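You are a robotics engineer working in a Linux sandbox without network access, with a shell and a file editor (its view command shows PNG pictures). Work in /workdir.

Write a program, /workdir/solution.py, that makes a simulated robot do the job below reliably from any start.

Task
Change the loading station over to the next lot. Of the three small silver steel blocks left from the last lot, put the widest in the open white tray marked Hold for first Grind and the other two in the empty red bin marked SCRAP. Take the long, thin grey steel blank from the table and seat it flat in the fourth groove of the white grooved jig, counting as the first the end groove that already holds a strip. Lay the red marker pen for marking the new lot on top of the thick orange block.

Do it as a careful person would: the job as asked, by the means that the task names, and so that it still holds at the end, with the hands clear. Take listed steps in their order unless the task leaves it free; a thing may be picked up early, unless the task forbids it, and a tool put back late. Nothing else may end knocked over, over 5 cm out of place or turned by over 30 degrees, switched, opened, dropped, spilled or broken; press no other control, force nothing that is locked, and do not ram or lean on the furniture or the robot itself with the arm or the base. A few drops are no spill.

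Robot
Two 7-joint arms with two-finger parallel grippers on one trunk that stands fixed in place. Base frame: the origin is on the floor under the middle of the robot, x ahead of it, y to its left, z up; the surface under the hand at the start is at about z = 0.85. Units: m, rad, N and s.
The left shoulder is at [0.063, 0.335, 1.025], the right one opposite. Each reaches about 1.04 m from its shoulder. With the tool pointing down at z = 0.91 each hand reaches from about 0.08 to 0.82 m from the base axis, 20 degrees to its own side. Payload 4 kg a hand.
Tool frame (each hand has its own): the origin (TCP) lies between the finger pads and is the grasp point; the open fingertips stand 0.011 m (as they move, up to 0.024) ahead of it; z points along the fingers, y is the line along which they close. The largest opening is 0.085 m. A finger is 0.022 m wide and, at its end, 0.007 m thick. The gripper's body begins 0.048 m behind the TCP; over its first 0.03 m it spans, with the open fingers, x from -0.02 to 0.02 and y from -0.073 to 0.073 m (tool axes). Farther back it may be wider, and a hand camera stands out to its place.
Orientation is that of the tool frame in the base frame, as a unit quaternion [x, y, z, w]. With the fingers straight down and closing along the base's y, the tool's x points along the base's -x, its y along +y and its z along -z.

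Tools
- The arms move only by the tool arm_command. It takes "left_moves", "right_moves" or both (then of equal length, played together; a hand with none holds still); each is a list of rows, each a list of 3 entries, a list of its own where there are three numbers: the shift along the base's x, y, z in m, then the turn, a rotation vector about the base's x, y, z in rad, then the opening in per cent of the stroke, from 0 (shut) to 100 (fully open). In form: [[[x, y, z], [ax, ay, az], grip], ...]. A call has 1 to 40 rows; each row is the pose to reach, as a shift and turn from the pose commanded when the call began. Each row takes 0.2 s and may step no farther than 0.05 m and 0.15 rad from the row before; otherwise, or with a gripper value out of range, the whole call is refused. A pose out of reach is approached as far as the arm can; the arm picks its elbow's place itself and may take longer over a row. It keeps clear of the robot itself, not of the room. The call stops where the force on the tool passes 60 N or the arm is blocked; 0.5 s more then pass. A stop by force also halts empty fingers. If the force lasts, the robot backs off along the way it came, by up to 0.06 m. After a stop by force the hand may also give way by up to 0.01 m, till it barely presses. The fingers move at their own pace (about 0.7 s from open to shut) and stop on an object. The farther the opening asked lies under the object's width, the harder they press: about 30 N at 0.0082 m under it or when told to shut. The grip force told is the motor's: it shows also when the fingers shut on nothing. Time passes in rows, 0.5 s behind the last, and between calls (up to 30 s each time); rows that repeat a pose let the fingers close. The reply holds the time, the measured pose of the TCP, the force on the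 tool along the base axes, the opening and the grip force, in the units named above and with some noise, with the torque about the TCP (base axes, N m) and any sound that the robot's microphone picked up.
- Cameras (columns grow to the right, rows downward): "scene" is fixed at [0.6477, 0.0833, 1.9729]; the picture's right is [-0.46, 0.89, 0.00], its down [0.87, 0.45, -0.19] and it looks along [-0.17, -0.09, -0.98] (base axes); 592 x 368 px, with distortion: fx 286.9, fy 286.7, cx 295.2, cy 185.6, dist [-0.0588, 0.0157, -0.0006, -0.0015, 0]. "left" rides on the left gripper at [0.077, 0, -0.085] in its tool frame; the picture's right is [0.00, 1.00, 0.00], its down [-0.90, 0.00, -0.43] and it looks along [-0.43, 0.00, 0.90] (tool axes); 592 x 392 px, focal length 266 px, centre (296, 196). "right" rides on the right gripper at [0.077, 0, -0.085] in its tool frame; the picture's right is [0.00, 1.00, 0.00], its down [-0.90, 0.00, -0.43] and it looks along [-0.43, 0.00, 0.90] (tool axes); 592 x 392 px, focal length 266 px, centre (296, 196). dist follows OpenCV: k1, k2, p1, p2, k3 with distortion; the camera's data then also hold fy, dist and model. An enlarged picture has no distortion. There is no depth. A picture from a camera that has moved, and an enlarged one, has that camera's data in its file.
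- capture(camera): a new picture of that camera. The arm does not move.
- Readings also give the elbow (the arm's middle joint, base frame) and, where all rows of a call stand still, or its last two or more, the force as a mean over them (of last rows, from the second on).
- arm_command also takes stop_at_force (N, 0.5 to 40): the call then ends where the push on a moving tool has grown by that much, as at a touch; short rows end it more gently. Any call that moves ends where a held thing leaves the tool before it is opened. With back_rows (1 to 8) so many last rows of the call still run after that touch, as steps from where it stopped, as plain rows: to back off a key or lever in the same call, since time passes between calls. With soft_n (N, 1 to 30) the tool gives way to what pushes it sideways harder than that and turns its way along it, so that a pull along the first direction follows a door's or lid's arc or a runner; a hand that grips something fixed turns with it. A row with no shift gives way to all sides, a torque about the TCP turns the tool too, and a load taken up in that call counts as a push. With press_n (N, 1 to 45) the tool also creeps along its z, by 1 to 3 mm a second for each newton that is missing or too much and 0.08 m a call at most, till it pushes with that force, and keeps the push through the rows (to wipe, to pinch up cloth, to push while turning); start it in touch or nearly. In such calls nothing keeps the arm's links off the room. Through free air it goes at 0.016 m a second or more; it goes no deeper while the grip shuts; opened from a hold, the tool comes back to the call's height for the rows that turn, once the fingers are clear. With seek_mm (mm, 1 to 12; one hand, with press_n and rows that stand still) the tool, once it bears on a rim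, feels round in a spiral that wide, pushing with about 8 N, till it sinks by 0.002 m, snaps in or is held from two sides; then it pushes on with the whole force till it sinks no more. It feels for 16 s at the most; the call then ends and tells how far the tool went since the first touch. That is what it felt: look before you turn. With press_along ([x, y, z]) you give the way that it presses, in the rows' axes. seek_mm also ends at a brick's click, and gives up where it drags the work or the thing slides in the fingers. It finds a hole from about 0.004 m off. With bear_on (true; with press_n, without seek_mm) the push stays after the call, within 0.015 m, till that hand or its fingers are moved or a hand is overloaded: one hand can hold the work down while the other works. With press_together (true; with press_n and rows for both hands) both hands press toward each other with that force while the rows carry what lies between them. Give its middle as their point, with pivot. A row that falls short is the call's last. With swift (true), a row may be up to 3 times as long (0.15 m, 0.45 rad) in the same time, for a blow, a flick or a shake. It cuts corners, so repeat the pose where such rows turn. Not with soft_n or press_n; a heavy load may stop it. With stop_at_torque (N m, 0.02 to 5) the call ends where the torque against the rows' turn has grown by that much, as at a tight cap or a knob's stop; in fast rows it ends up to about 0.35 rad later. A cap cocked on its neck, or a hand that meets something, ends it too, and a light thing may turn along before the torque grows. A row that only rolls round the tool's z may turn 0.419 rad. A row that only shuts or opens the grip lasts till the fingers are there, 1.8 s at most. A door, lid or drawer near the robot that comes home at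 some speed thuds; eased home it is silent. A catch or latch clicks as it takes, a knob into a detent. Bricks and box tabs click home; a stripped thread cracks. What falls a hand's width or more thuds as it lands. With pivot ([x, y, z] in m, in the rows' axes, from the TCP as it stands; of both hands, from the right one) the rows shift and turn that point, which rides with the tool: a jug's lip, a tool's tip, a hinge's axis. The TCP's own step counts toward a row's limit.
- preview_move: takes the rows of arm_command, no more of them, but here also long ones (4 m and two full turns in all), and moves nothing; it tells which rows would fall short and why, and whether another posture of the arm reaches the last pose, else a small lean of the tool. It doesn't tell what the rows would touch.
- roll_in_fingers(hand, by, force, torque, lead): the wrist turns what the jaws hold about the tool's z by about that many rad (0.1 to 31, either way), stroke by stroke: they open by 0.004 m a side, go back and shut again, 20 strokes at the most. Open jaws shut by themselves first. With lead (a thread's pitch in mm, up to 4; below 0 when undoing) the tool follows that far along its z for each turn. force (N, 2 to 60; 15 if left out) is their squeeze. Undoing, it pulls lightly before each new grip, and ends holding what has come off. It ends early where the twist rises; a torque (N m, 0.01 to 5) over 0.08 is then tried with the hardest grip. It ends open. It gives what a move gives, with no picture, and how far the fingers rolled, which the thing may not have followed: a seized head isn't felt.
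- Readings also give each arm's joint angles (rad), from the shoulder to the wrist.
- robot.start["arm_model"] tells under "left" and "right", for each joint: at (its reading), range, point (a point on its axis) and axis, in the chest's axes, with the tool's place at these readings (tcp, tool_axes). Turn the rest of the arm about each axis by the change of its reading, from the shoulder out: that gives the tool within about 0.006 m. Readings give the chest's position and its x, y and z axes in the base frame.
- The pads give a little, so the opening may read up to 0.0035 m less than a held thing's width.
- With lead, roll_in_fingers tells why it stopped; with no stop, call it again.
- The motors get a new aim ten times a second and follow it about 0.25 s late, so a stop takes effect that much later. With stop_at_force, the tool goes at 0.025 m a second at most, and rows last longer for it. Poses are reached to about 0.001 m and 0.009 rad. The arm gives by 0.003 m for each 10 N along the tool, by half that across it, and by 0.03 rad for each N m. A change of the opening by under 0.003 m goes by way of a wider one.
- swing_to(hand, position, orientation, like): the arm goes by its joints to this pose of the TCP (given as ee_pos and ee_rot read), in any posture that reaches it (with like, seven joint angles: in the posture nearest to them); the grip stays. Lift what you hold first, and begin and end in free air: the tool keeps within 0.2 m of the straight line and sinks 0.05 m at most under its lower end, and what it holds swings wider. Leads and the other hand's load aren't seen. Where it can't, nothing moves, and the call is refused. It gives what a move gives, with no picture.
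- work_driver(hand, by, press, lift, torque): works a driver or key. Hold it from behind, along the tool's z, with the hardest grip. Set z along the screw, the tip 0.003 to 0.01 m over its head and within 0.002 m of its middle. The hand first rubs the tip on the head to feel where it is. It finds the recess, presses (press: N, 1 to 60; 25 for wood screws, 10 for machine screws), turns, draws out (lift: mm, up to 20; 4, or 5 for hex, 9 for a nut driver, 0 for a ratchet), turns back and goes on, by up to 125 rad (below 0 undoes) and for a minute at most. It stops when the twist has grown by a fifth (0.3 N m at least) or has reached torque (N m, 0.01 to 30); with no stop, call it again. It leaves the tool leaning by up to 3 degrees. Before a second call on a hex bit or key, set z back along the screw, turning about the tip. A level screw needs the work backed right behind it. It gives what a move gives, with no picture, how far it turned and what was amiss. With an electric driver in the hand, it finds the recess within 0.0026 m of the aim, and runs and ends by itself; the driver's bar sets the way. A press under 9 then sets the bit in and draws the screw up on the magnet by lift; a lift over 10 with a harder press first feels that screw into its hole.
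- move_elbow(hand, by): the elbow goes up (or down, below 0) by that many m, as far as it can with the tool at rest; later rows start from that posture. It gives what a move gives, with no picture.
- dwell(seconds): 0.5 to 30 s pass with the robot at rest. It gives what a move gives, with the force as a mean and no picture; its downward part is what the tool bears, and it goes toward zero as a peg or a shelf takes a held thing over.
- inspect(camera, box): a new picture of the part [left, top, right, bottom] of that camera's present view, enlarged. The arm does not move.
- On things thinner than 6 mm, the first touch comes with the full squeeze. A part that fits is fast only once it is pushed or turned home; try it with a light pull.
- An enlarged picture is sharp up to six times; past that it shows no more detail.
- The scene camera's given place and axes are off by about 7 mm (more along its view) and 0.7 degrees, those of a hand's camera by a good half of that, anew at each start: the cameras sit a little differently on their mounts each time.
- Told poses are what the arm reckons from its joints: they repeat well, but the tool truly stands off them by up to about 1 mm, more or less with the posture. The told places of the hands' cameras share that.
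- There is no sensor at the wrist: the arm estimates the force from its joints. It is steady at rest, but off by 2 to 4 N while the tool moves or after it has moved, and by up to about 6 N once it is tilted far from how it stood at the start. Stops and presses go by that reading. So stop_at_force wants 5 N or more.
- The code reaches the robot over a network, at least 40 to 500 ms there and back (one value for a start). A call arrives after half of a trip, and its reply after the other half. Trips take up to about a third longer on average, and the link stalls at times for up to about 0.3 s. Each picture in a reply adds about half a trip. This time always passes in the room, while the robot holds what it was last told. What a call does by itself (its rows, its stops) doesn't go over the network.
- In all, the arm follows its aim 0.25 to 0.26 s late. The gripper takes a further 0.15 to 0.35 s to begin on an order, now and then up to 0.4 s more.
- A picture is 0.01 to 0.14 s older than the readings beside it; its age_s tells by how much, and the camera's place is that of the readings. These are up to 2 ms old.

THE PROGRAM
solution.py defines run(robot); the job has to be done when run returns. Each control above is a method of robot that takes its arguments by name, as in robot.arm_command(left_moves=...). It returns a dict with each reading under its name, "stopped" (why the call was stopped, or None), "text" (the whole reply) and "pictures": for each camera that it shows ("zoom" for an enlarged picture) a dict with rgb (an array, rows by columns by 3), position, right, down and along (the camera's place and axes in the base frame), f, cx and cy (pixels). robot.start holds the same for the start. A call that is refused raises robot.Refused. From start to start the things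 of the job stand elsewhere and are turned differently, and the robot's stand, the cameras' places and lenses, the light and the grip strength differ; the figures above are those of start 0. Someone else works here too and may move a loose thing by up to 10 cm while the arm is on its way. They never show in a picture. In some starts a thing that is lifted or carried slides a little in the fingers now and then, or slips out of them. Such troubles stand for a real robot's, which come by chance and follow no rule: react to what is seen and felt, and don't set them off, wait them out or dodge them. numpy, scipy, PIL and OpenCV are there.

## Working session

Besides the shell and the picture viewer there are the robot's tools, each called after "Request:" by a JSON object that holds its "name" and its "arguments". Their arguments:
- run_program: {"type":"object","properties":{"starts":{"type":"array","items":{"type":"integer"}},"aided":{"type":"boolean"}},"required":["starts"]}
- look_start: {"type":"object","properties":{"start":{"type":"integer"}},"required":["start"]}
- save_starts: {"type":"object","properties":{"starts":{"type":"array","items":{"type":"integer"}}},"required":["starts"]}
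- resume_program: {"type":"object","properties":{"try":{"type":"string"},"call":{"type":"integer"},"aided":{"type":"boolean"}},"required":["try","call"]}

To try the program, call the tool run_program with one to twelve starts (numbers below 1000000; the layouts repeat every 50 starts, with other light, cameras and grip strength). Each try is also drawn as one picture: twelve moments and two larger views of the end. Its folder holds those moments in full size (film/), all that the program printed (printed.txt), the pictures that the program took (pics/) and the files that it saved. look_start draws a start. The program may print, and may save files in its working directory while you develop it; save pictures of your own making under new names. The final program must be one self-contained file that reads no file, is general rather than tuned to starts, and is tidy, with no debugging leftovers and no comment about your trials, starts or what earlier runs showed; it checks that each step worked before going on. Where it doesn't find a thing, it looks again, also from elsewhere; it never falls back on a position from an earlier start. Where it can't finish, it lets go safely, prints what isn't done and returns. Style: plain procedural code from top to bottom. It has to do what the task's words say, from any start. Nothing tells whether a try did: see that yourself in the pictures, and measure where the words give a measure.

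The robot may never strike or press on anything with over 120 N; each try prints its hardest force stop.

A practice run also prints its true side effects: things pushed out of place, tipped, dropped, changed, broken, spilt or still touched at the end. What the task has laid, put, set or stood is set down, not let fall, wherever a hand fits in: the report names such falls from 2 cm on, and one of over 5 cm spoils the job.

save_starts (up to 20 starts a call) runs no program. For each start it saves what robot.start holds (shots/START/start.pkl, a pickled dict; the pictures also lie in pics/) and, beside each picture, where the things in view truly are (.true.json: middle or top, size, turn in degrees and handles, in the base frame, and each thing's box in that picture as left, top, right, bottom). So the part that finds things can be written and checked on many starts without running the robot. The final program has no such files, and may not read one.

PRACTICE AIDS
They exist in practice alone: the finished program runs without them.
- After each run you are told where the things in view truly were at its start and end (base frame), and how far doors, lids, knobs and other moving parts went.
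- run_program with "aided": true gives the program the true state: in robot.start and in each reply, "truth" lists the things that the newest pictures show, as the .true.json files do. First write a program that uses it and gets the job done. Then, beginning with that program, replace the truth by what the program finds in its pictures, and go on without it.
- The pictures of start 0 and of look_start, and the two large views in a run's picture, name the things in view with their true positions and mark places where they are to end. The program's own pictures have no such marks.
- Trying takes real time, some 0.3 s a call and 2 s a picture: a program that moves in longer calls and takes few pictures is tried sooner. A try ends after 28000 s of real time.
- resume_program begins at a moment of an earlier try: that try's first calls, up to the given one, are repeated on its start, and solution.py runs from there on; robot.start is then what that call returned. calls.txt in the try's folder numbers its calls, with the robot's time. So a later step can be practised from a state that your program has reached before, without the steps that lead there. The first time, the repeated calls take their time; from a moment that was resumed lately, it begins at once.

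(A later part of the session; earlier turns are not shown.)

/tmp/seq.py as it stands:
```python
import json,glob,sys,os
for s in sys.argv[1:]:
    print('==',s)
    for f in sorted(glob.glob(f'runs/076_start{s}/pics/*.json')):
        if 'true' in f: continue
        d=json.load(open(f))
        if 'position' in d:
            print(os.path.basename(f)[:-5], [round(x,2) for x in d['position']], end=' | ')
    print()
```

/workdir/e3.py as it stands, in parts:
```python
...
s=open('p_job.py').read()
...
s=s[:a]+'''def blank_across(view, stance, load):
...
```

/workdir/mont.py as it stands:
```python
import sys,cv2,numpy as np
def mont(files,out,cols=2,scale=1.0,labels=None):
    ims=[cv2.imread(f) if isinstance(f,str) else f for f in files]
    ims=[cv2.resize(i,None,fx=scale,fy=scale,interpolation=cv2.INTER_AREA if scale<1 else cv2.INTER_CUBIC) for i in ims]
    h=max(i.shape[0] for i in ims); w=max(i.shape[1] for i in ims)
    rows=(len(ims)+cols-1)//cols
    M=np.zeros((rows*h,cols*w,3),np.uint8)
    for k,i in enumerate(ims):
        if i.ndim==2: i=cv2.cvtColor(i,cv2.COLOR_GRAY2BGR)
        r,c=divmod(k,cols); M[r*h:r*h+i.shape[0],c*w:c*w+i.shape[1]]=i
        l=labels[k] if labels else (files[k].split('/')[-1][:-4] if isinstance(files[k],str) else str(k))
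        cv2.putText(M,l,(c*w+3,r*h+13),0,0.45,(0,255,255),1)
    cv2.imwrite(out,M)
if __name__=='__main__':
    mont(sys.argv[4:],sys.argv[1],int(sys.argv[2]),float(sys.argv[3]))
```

View /workdir/pics/v76a.png

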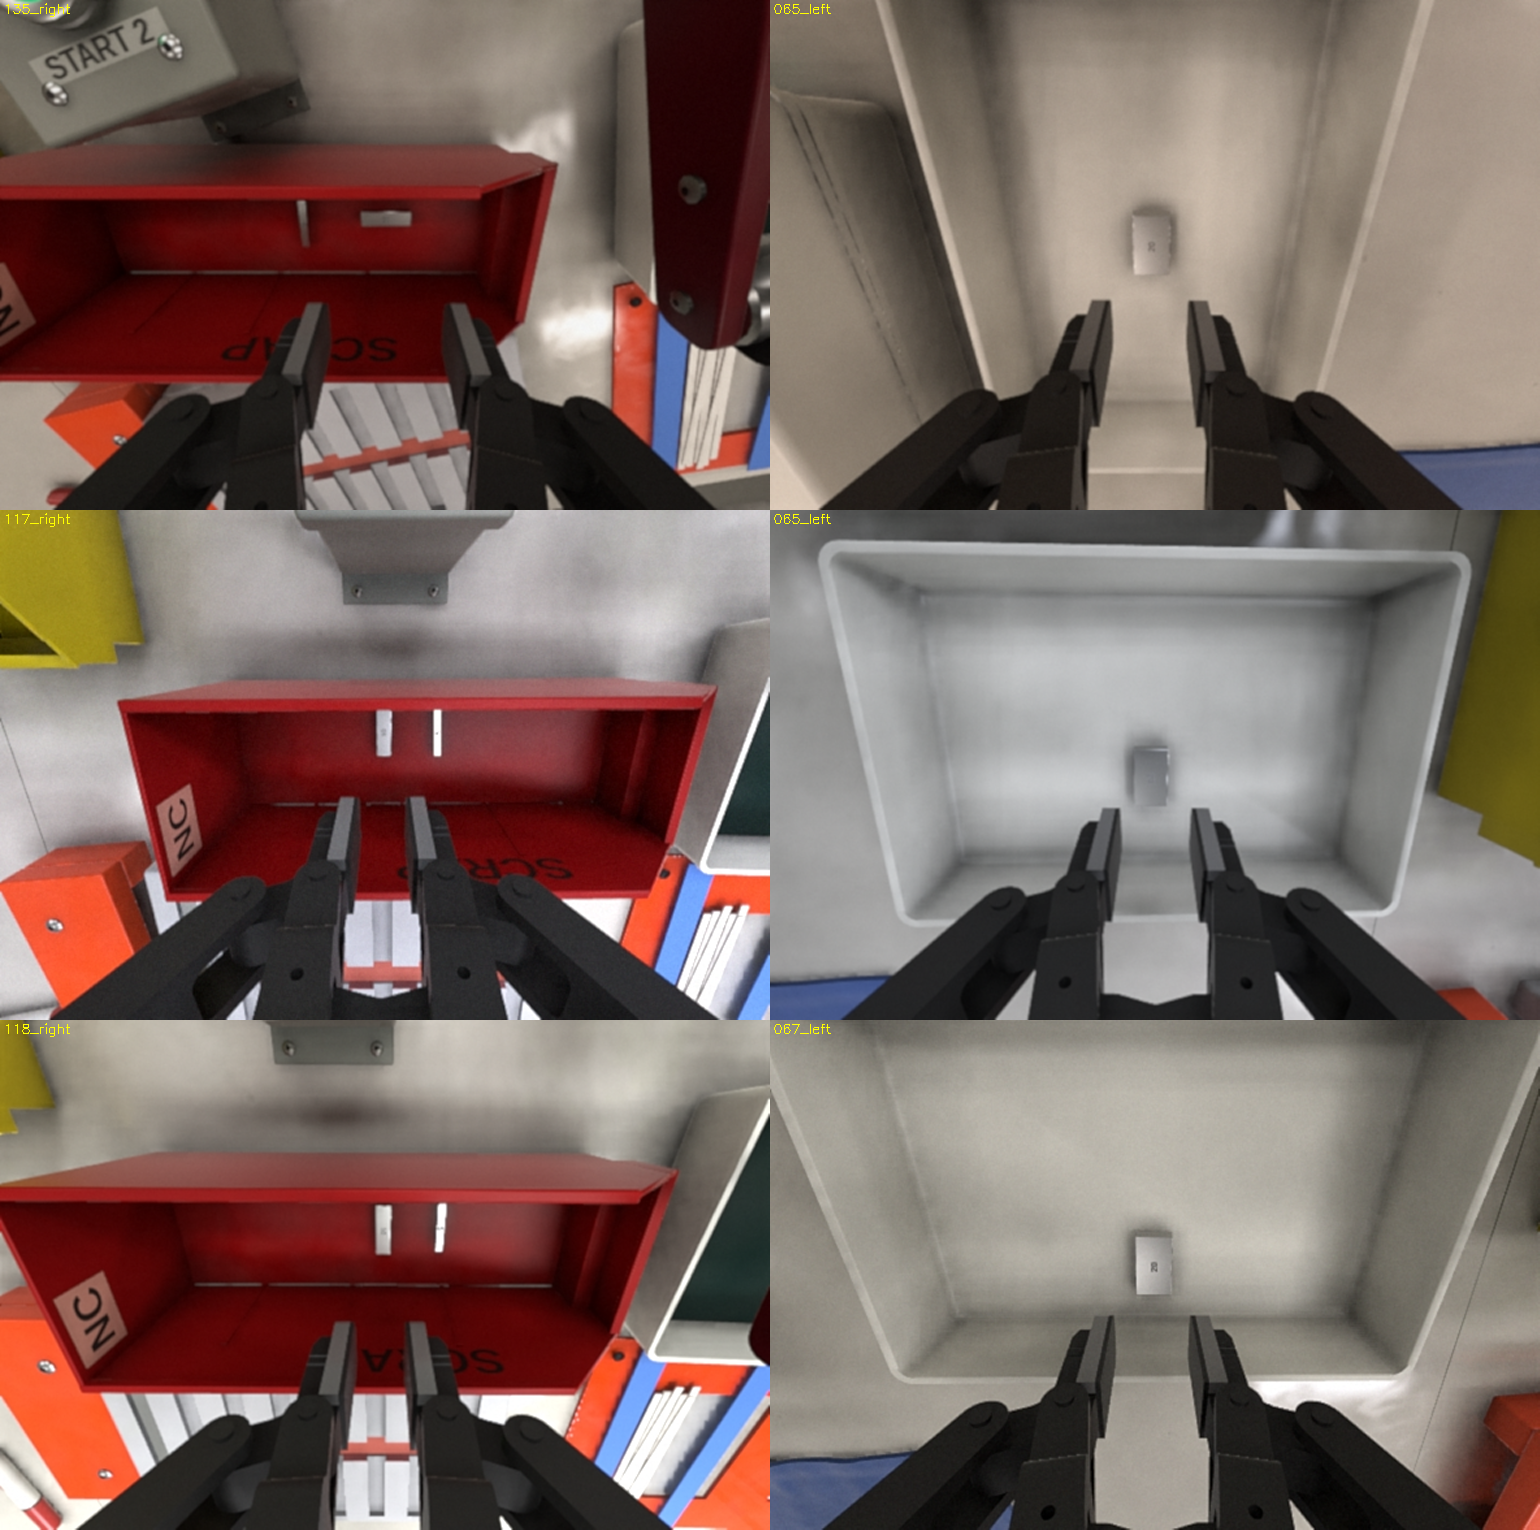

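```bash
cd /workdir; sed -n 122,285p runs/076_start9121/calls.txt | cut -c1-170 | head -170; python3 - <<'E'
import sys; sys.path.insert(0,'/workdir')
from mont import mont
r='runs/076_start9121/pics/%s.png'
mont([r%n for n in '125_zoom 140_right 149_right 152_zoom 170_right 180_right 182_zoom 194_right 201_right 220_right 229_zoom 235_zoom 241_right 244_right 247_left 251_zoom 259_right 263_left 265_zoom 284_zoom'.split()],'pics/v76b.png',4,0.75)
E
```

```text
122 386.6 s arm_command
123 387.6 s arm_command
124 394.9 s arm_command
125 397.1 s arm_command
126 398.8 s arm_command
127 400.4 s arm_command
128 403.1 s arm_command
129 404.1 s arm_command
130 405.7 s arm_command
131 408.6 s arm_command
132 410.2 s arm_command
133 411.7 s arm_command
134 412.7 s arm_command
135 415.0 s arm_command
136 419.0 s arm_command
137 419.3 s capture
138 422.1 s arm_command
139 422.4 s capture
140 428.3 s arm_command
141 428.6 s capture
142 430.5 s arm_command
143 430.9 s capture
144 454.1 s arm_command
145 454.4 s capture
146 470.6 s arm_command
147 470.9 s inspect
148 475.3 s arm_command
149 477.1 s arm_command
150 478.1 s arm_command
151 485.8 s arm_command
152 486.8 s arm_command
153 488.6 s arm_command
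154 490.3 s arm_command
155 494.4 s arm_command
156 494.7 s capture
157 497.3 s arm_command
158 497.7 s capture
159 499.0 s arm_command
160 500.1 s arm_command
161 503.2 s arm_command
162 505.2 s arm_command
163 507.0 s arm_command
164 507.3 s capture
165 510.0 s arm_command
166 510.4 s capture
167 516.3 s arm_command
168 516.8 s capture
169 518.8 s arm_command
170 519.1 s capture
171 543.1 s arm_command
172 549.2 s arm_command
173 550.2 s arm_command
174 554.5 s arm_command
175 555.5 s arm_command
176 557.5 s arm_command
177 559.6 s arm_command
178 561.3 s arm_command
179 562.8 s arm_command
180 563.1 s capture
181 565.7 s arm_command
182 566.0 s capture
183 567.3 s arm_command
184 568.4 s arm_command
185 571.8 s arm_command
186 573.5 s arm_command
187 574.9 s arm_command
188 576.1 s arm_command
189 577.9 s arm_command
190 578.3 s inspect
191 582.8 s arm_command
192 587.7 s arm_command
193 588.0 s capture
194 594.4 s arm_command
195 599.9 s arm_command
196 600.2 s inspect
197 602.8 s arm_command
198 604.1 s arm_command
199 605.9 s arm_command
200 613.2 s arm_command
201 613.5 s capture
202 616.6 s arm_command
203 619.6 s arm_command
204 619.9 s capture
205 625.8 s arm_command
206 630.5 s arm_command
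207 630.9 s capture
208 637.1 s arm_command
209 642.8 s arm_command
210 643.1 s inspect
211 647.0 s arm_command
212 648.2 s arm_command
213 649.2 s arm_command
214 655.6 s arm_command
215 663.8 s arm_command
216 665.5 s arm_command
217 668.1 s arm_command
218 668.4 s capture
219 673.6 s arm_command
220 677.9 s arm_command
221 678.2 s capture
222 683.4 s arm_command
223 683.8 s inspect
224 687.3 s arm_command
225 688.6 s arm_command
226 689.6 s arm_command
227 696.9 s arm_command
228 697.2 s capture
229 699.2 s arm_command
230 700.9 s arm_command
231 704.6 s arm_command
232 704.9 s capture
233 706.3 s arm_command
234 707.9 s arm_command
235 711.0 s arm_command
236 712.6 s arm_command
237 714.0 s arm_command
238 715.0 s arm_command
239 717.9 s dwell
240 719.8 s arm_command
241 720.1 s inspect
242 725.9 s arm_command
```

View /workdir/pics/v76b.png

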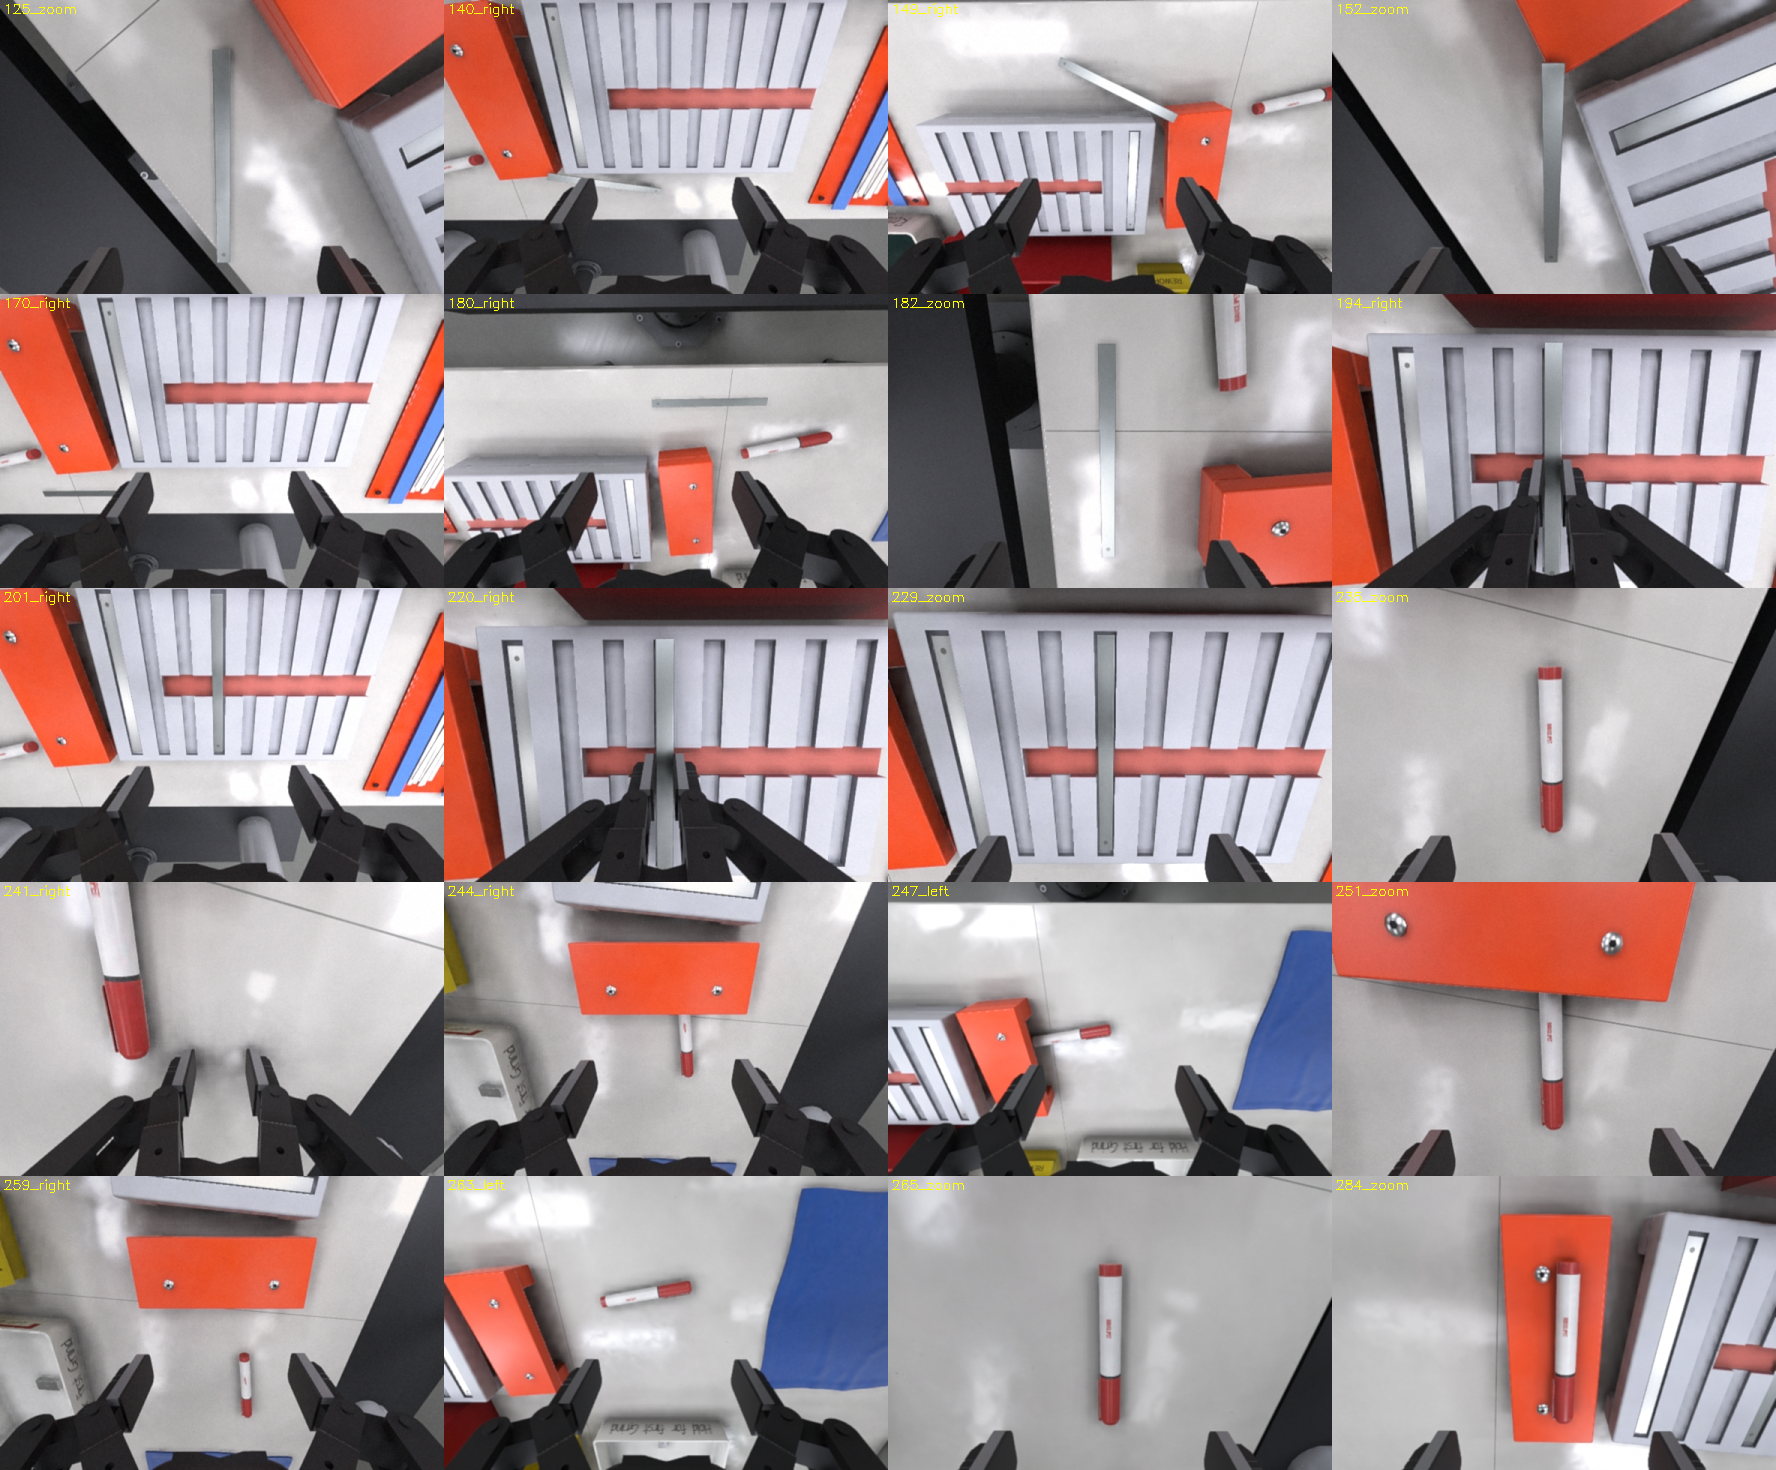

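```bash
cd /workdir; python3 - <<'E'
import sys; sys.path.insert(0,'/workdir')
from mont import mont
r='runs/076_start%s/pics/%s.png'
L=[r%(9103,n) for n in '095_right 100_zoom 105_right 108_right 113_zoom 115_right 118_zoom 127_right'.split()]
L+=[r%(9108,n) for n in '126_right 128_right 135_right 137_right 153_right 156_right 164_zoom 189_zoom'.split()]
L+=[r%(9116,n) for n in '147_zoom 153_left 166_zoom 186_zoom'.split()]
mont(L,'pics/v76c.png',4,0.75)
E
for s in 9111 9126 9132 9138 9146; do echo $s $(wc -l < runs/076_start$s/calls.txt); done; python3 /tmp/seq.py 9111 9126 9132 9138 9146; grep -n "def place_blank\|def seat_blank\|def .*blank" solution.py
```

```text
9111 139
9126 138
9132 140
9138 136
9146 138
== 9111
000_left [0.29, 0.08, 1.27] | 000_right [0.32, -0.24, 1.24] | 000_scene [0.74, -0.3, 1.88] | 001_right [0.32, -0.24, 1.24] | 008_left [0.37, -0.22, 1.11] | 011_left [0.54, -0.19, 1.14] | 016_right [0.41, -0.26, 1.13] | 019_right [0.56, -0.22, 1.13] | 021_right [0.56, -0.21, 1.14] | 024_right [0.41, -0.26, 1.14] | 026_right [0.34, -0.2, 1.14] | 029_right [0.7, -0.3, 1.13] | 032_right [0.51, -0.1, 1.12] | 033_right [0.51, -0.1, 1.12] | 037_left [0.78, 0.19, 1.13] | 040_left [0.74, 0.2, 1.13] | 043_left [0.47, 0.12, 1.14] | 046_zoom [0.54, 0.06, 1.07] | 057_left [0.62, 0.13, 1.04] | 065_left [0.62, 0.13, 1.04] | 070_right [0.25, -0.26, 1.14] | 073_zoom [0.36, -0.16, 1.07] | 075_zoom [0.21, -0.19, 1.07] | 086_right [0.71, -0.35, 1.1] | 094_right [0.74, -0.35, 1.1] | 097_right [0.25, -0.26, 1.14] | 099_zoom [0.37, -0.34, 1.07] | 109_right [0.71, -0.31, 1.11] | 117_right [0.74, -0.31, 1.1] | 121_left [0.27, 0.04, 1.14] | 125_zoom [0.38, -0.04, 1.06] | 135_right [0.5, -0.25, 1.06] | 137_right [0.53, -0.24, 1.05] | 146_zoom [0.56, -0.24, 1.11] | 149_left [0.31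, 0.09, 1.14] | 153_zoom [0.47, 0.06, 1.08] | 159_right [0.47, 0.07, 0.96] | 163_right [0.6, -0.05, 1.04] | 173_zoom [0.59, -0.06, 1.13] | 
== 9126
000_left [0.29, 0.08, 1.29] | 000_right [0.23, -0.21, 1.3] | 000_scene [0.63, 0.0, 1.94] | 001_right [0.23, -0.21, 1.3] | 005_left [0.39, -0.2, 1.12] | 008_left [0.54, -0.14, 1.14] | 012_right [0.41, -0.23, 1.13] | 015_right [0.56, -0.17, 1.13] | 017_right [0.56, -0.17, 1.14] | 020_right [0.41, -0.23, 1.14] | 022_right [0.34, -0.14, 1.14] | 025_right [0.7, -0.26, 1.13] | 027_right [0.5, -0.05, 1.12] | 028_right [0.5, -0.05, 1.12] | 035_left [0.78, 0.24, 1.13] | 038_left [0.47, 0.17, 1.14] | 041_zoom [0.37, 0.11, 1.07] | 044_zoom [0.68, 0.15, 1.07] | 054_left [0.82, 0.24, 1.05] | 062_left [0.81, 0.24, 1.05] | 066_right [0.25, -0.23, 1.14] | 069_zoom [0.19, -0.28, 1.07] | 079_right [0.71, -0.3, 1.1] | 087_right [0.74, -0.3, 1.1] | 090_right [0.25, -0.23, 1.14] | 092_zoom [0.27, -0.15, 1.07] | 095_zoom [0.35, -0.28, 1.07] | 104_right [0.71, -0.26, 1.1] | 113_right [0.74, -0.26, 1.1] | 116_left [0.27, 0.09, 1.14] | 121_zoom [0.33, -0.01, 1.06] | 131_right [0.5, -0.2, 1.06] | 133_right [0.53, -0.19, 1.05] | 142_zoom [0.56, -0.19, 1.11] | 145_left [0.31, 0.14, 1.14] | 148_zoom [0.37, 0.11, 1.08] | 153_left [0.37, 0.11, 0.96] | 158_left [0.42, 0.0, 1.04] | 167_zoom [0.43, -0.01, 1.13] | 
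== 9132
000_left [0.28, 0.12, 1.24] | 000_right [0.25, -0.18, 1.28] | 000_scene [0.67, -0.27, 1.9] | 001_right [0.25, -0.18, 1.28] | 005_left [0.33, -0.22, 1.11] | 008_left [0.49, -0.19, 1.14] | 012_right [0.36, -0.26, 1.14] | 015_right [0.51, -0.22, 1.13] | 017_right [0.51, -0.22, 1.14] | 020_right [0.36, -0.26, 1.14] | 022_right [0.29, -0.2, 1.14] | 025_right [0.65, -0.31, 1.13] | 027_right [0.45, -0.1, 1.12] | 030_right [0.48, -0.02, 1.12] | 031_right [0.48, -0.02, 1.12] | 035_left [0.76, 0.19, 1.12] | 038_left [0.41, 0.12, 1.14] | 041_zoom [0.58, 0.09, 1.07] | 051_left [0.76, 0.18, 1.04] | 053_left [0.74, 0.19, 1.13] | 055_left [0.76, 0.18, 1.04] | 064_left [0.76, 0.18, 1.04] | 066_left [0.74, 0.19, 1.13] | 071_right [0.2, -0.28, 1.14] | 074_zoom [0.28, -0.25, 1.07] | 084_right [0.67, -0.35, 1.1] | 092_right [0.69, -0.35, 1.09] | 095_right [0.2, -0.28, 1.14] | 097_zoom [0.2, -0.21, 1.07] | 107_right [0.66, -0.31, 1.1] | 115_right [0.69, -0.31, 1.1] | 119_left [0.21, 0.04, 1.14] | 123_zoom [0.26, -0.14, 1.06] | 133_right [0.45, -0.26, 1.07] | 135_right [0.48, -0.24, 1.05] | 144_zoom [0.51, -0.24, 1.11] | 147_left [0.26, 0.09, 1.14] | 150_zoom [0.2, 0.05, 1.08] | 155_left [0.2, 0.05, 0.96] | 160_left [0.39, 0.03, 1.04] | 169_zoom [0.4, 0.02, 1.13] | 
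== 9138
000_left [0.26, 0.16, 1.32] | 000_right [0.27, -0.13, 1.24] | 000_scene [0.63, 0.31, 1.89] | 001_right [0.27, -0.13, 1.24] | 005_left [0.43, -0.15, 1.12] | 008_left [0.58, -0.09, 1.14] | 012_right [0.46, -0.18, 1.14] | 015_right [0.61, -0.12, 1.13] | 017_right [0.61, -0.11, 1.14] | 020_right [0.46, -0.17, 1.14] | 022_right [0.39, -0.09, 1.14] | 025_right [0.75, -0.2, 1.13] | 029_left [0.55, 0.09, 1.12] | 030_left [0.55, 0.09, 1.12] | 032_left [0.8, 0.29, 1.13] | 035_left [0.52, 0.21, 1.14] | 038_zoom [0.57, 0.2, 1.07] | 048_left [0.86, 0.28, 1.06] | 057_left [0.85, 0.28, 1.05] | 061_right [0.3, -0.17, 1.14] | 063_zoom [0.39, -0.17, 1.07] | 074_right [0.75, -0.21, 1.11] | 082_right [0.78, -0.21, 1.11] | 085_right [0.3, -0.17, 1.14] | 087_zoom [0.47, -0.15, 1.07] | 097_right [0.76, -0.25, 1.11] | 105_right [0.79, -0.25, 1.1] | 109_left [0.32, 0.15, 1.14] | 113_zoom [0.59, 0.11, 1.07] | 123_right [0.57, -0.15, 1.07] | 125_right [0.6, -0.13, 1.05] | 134_zoom [0.61, -0.14, 1.11] | 137_left [0.36, 0.19, 1.14] | 140_zoom [0.48, 0.18, 1.08] | 145_left [0.48, 0.18, 0.96] | 150_left [0.65, 0.05, 1.04] | 152_left [0.56, -0.01, 1.12] | 154_left [0.65, 0.05, 1.04] | 164_zoom [0.64, 0.04, 1.13] | 
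== 9146
000_left [0.27, 0.14, 1.24] | 000_right [0.32, -0.24, 1.24] | 000_scene [0.5, 0.21, 1.94] | 001_right [0.32, -0.24, 1.24] | 008_left [0.38, -0.2, 1.12] | 011_left [0.54, -0.14, 1.14] | 016_right [0.41, -0.23, 1.13] | 019_right [0.56, -0.17, 1.13] | 021_right [0.56, -0.17, 1.14] | 024_right [0.41, -0.23, 1.14] | 026_right [0.34, -0.14, 1.14] | 029_right [0.7, -0.26, 1.13] | 031_right [0.51, -0.05, 1.12] | 032_right [0.51, -0.05, 1.12] | 036_left [0.79, 0.24, 1.13] | 039_left [0.79, 0.27, 1.13] | 042_left [0.47, 0.17, 1.14] | 045_zoom [0.59, 0.07, 1.07] | 055_left [0.83, 0.26, 1.05] | 063_left [0.82, 0.26, 1.05] | 068_right [0.25, -0.22, 1.14] | 070_zoom [0.29, -0.13, 1.07] | 073_zoom [0.25, -0.18, 1.07] | 083_right [0.71, -0.3, 1.11] | 091_right [0.74, -0.3, 1.1] | 094_right [0.25, -0.23, 1.14] | 096_zoom [0.29, -0.13, 1.07] | 105_right [0.58, -0.25, 1.1] | 114_right [0.58, -0.25, 1.09] | 117_left [0.27, 0.1, 1.14] | 121_zoom [0.3, 0.06, 1.06] | 131_right [0.5, -0.2, 1.07] | 133_right [0.53, -0.19, 1.05] | 142_zoom [0.56, -0.19, 1.11] | 145_left [0.31, 0.14, 1.14] | 148_zoom [0.41, 0.13, 1.08] | 153_left [0.41, 0.13, 0.96] | 158_left [0.6, -0.0, 1.04] | 167_zoom [0.59, -0.01, 1.13] | 
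835:def leaning_blanks(cell, view, centre, half):
1434:def blank_across(view, stance, load):
1450:def blank_along(sights, load):
1473:def blank_is_seated(cell, hand):
1489:def seat_blank(cell, hand, target):
```

View /workdir/pics/v76c.png

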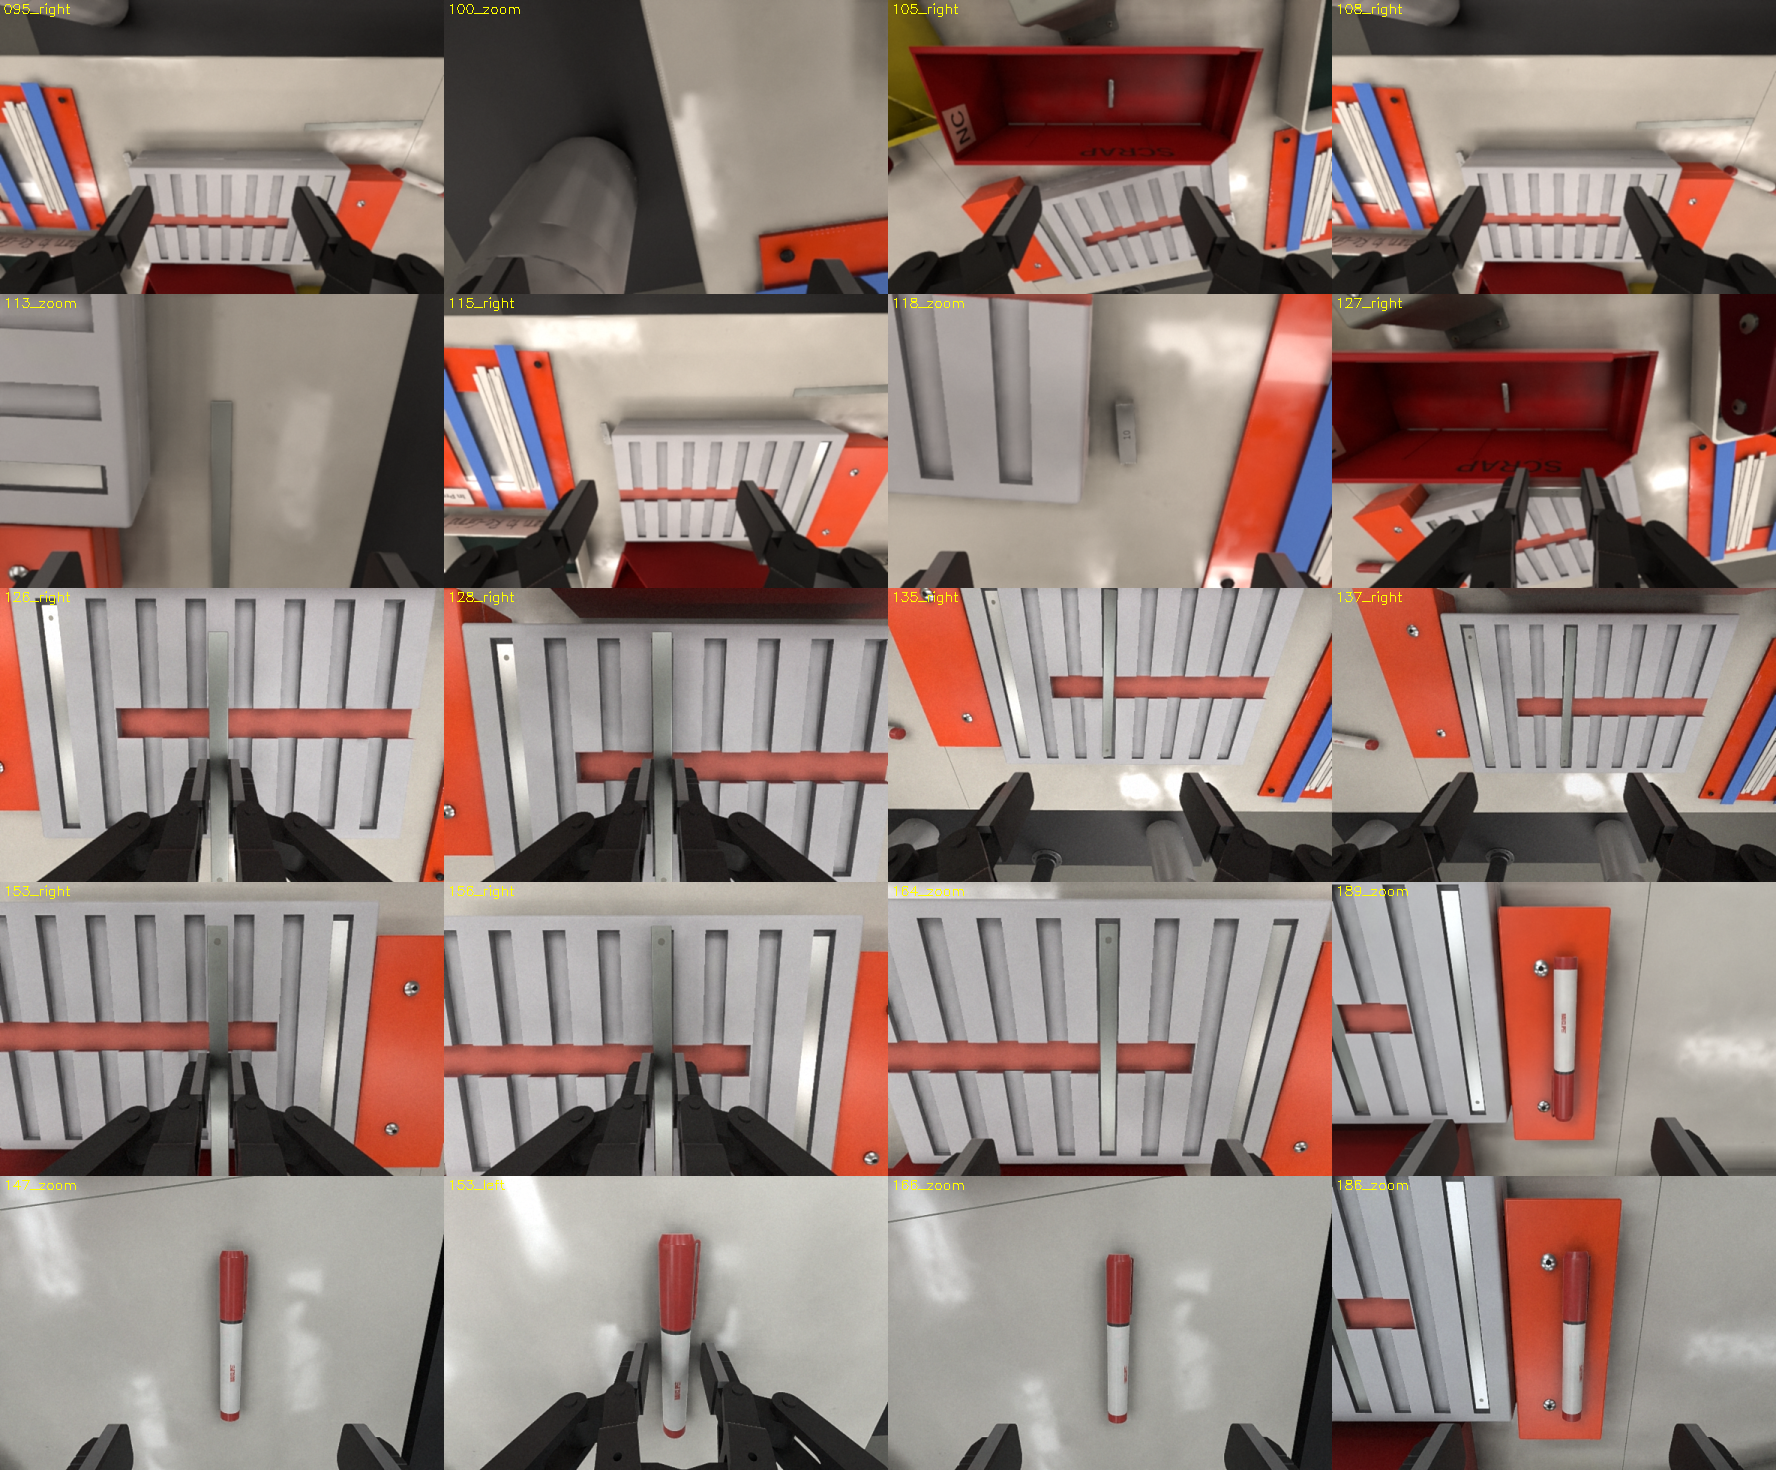

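```bash
cd /workdir; sed -n 1470,1612p solution.py; sed -n 108,135p runs/076_start9108/calls.txt | tr '\n' ';'; echo; sed -n 118,140p runs/076_start9116/calls.txt | tr '\n' ';'
```

```text
    return stance


def blank_is_seated(cell, hand):
    """Looks whether the blank lies along the fourth groove and covers no part of its rim."""
    jig = cell["things"]["jig"]
    hand = go_over(cell, [hand, *SIDE], np.r_[jig[:2], GROOVE_FLOOR], 0.1, [jig[2], jig[2] + np.pi]) or hand
    view = look(cell, hand, WIDE)
    refit_jig(cell, view)
    jig = cell["things"]["jig"]
    pose = across_channel(view, jig)
    if pose is None or abs(local(jig, pose)[1]) > 0.002:
        return False
    edges = trace(view, "jig", jig, TABLE, 0.002)
    shown = edges["points"][abs(misfit(view, jig, edges) - 0.0002) < 0.00075]
    whole, _ = outline(view, "jig", jig, TABLE)
    return (abs(whole[:, 1]) < 0.008).sum() - (abs(shown[:, 1]) < 0.008).sum() < 3


def seat_blank(cell, hand, target):
    """Sets the blank into the fourth groove. Tells whether it lies in it."""
    # The first view is from over the plain ridge beside the groove, so the two show the blank on different grounds.
    stance, first = bring(cell, hand, target, place_in_groove, (0.03, PITCH / 2))
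    if hand in cell["seeing"]:
        load, beside = cell[hand]["load"], cell[hand]["stance"]
        over_groove(cell, hand, first, 0.02)
        view, above = look(cell, hand), cell[hand]["stance"]
        load["pose"] = blank_across(view, above, load)
        load["pose"] = blank_along([(first, beside), (view, above)], load)
        stance = over_groove(cell, hand, view, 0.015)
    set_down(cell, hand, stance, stance[2] + 0.015, 0.013)
    return blank_is_seated(cell, hand)


def place_on_top(cell, hand, target):
    """A stance that lays the marker along the top of the orange block, beside its screws."""
    load, pose = cell[hand]["load"], cell["things"][target]
    options = [(carrying_stance(load, np.r_[place(pose, [x, 0.009, 0])[:2], pose[2] + turn], SURFACES[target]), abs(x))
               for x in (0, -0.012, 0.012, -0.024, 0.024) for turn in (0, np.pi)]
    return best_stance(cell, hand, options, hand_points(0.028, load), 0.002, [target])


def lay_on(cell, hand, target):
    """Lays the marker on the orange block. Tells whether it stays well within its top."""
    stance, _ = bring(cell, hand, target, place_on_top)
    set_down(cell, hand, stance, stance[2] + 0.025, 0.012)
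    cell["robot"].dwell(seconds=2)
    match = confirm(cell, [hand, *SIDE], ["marker"], (0, "marker", cell["things"][target]), target)
    return match is not None and lies_within(cell, target, match[2], 0.01)


# ---------------------------------------------------------------- the job

# What is moved, where the search for it begins (from the jig), where it goes and how it is put there.
STEPS = [("put the widest block in the tray", ["block 20"], (0.06, 0.36), "tray", put_in),
         ("put the second block in the bin", ["block 10", "block 5"], (-0.16, -0.04), "bin", put_in),
         ("put the third block in the bin", ["block 10", "block 5"], (-0.16, -0.04), "bin", put_in),
         ("seat the blank in the fourth groove", ["blank", "leaning blank"], (-0.14, 0.28), "jig", seat_blank),
         ("lay the marker on the orange block", ["marker"], (-0.1, 0.33), "orange block", lay_on)]


def back_off(cell):
    """After a mishap, frees empty fingers, raises a hand that is low and straightens a twisted arm."""
    for hand in SIDE:
        try:
            if not cell[hand]["load"] and cell[hand]["opening"] < cell[hand]["gap"] - 0.002:
                set_fingers(cell, hand, cell[hand]["gap"] + 0.008)
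            if cell[hand]["stance"][2] < TABLE + 0.11:
                move(cell, hand, raised(hand, cell[hand]["stance"], TABLE + 0.12), step=0.012)
            straighten(cell, hand, 0.9)
        except (RuntimeError, cell["robot"].Refused):
            continue


def do_step(cell, names, start, target, put):
    """Moves one thing to its place, trying again after a mishap. Gives what went wrong last, or None."""
    cell["last seen"] = place(cell["station"], [*start, 0])[:2]
    surfaces, missed, trouble = ["table"], [], None
    for _ in range(10):
        try:
            if trouble:
                nearby = [name for name, *_ in NEIGHBOURS if missed and lies_within(cell, name, missed[-1], -0.12)]
                for name in sorted({target, *nearby}):
                    locate(cell, name, cell["things"][name])
            if not holder(cell):
                not_at = put_places(cell) + [pose for pose in missed if near_any(pose, missed, 0.01) > 2]
                goal = cell["things"][target]
                name, pose, surface = find(cell, names, cell["last seen"], surfaces, not_at, [goal])
                # Every second try at the same place looks for a hold with more room round the hand.
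                cell["last seen"], cell["caution"] = pose[:2], 0.005 * (near_any(pose, missed, 0.01) % 2)
                missed.append(pose)
                if surface == target == "bin":
                    break
                if not take(cell, hands_for(cell, pose, goal), name, pose, surface):
                    continue
            surfaces, missed = SURFACES, []
            if put(cell, holder(cell), target):
                break
            trouble = "it is not in its place"
        except (RuntimeError, cell["robot"].Refused) as error:
            trouble = str(error)
            back_off(cell)
        except LookupError as error:
            return str(error)
    else:
        return trouble or "it could not be picked up"
    cell["put"].append((target, local(cell["things"][target], cell["last seen"])))
    return None


def free_hand(cell, hand):
    """Gets rid of what the hand still holds: on a free part of the table, or else on what lies below it."""
    try:
        put_aside(cell, hand)
    except (RuntimeError, cell["robot"].Refused):
        if cell[hand]["load"]:
            lower(cell, hand, at_height(cell[hand]["stance"], TABLE - 0.005), 0.004)
            let_go(cell, hand)
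        back_off(cell)


def run(robot):
    cell = {"robot": robot, "things": {}, "put": [], "seeing": list(SIDE), "view yaw": 0.0}
    for hand in SIDE:
        cell[hand] = {"opening": STROKE, "load": None, "mount": np.zeros(6), "short of": []}
    note_reply(cell, robot.start)
    steps_left = list(STEPS)
    try:
        survey(cell)
        while steps_left:
            words, *step = steps_left[0]
            trouble = do_step(cell, *step)
            if trouble:
                print(f"Not done: {words} ({trouble}).")
            steps_left.pop(0)
            if holder(cell):
                free_hand(cell, holder(cell))
        for hand in SIDE:
            park(cell, hand)
    except (LookupError, RuntimeError, robot.Refused) as error:
        back_off(cell)
        for words, *_ in steps_left:
            print(f"Not done: {words} ({error}).")
108 274.6 s capture;109 277.1 s arm_command;110 277.2 s capture;111 283.2 s arm_command;112 283.4 s capture;113 284.9 s arm_command;114 285.1 s capture;115 308.5 s arm_command;116 310.6 s arm_command;117 311.5 s arm_command;118 315.6 s arm_command;119 316.4 s arm_command;120 317.8 s arm_command;121 319.2 s arm_command;122 321.4 s arm_command;123 322.7 s arm_command;124 322.9 s capture;125 324.9 s arm_command;126 325.0 s capture;127 326.0 s arm_command;128 326.8 s arm_command;129 330.2 s arm_command;130 331.8 s arm_command;131 333.0 s arm_command;132 333.8 s arm_command;133 335.9 s arm_command;134 336.0 s inspect;135 339.8 s arm_command;
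118 308.0 s arm_command;119 309.1 s arm_command;120 310.1 s arm_command;121 317.2 s arm_command;122 317.4 s capture;123 319.1 s arm_command;124 320.6 s arm_command;125 322.7 s arm_command;126 324.2 s arm_command;127 328.9 s arm_command;128 333.1 s arm_command;129 333.4 s capture;130 337.9 s arm_command;131 342.4 s arm_command;132 342.6 s capture;133 350.2 s arm_command;134 350.5 s inspect;135 353.5 s arm_command;136 354.6 s arm_command;137 355.6 s arm_command;138 362.7 s arm_command;139 362.9 s capture;140 364.8 s arm_command;
```

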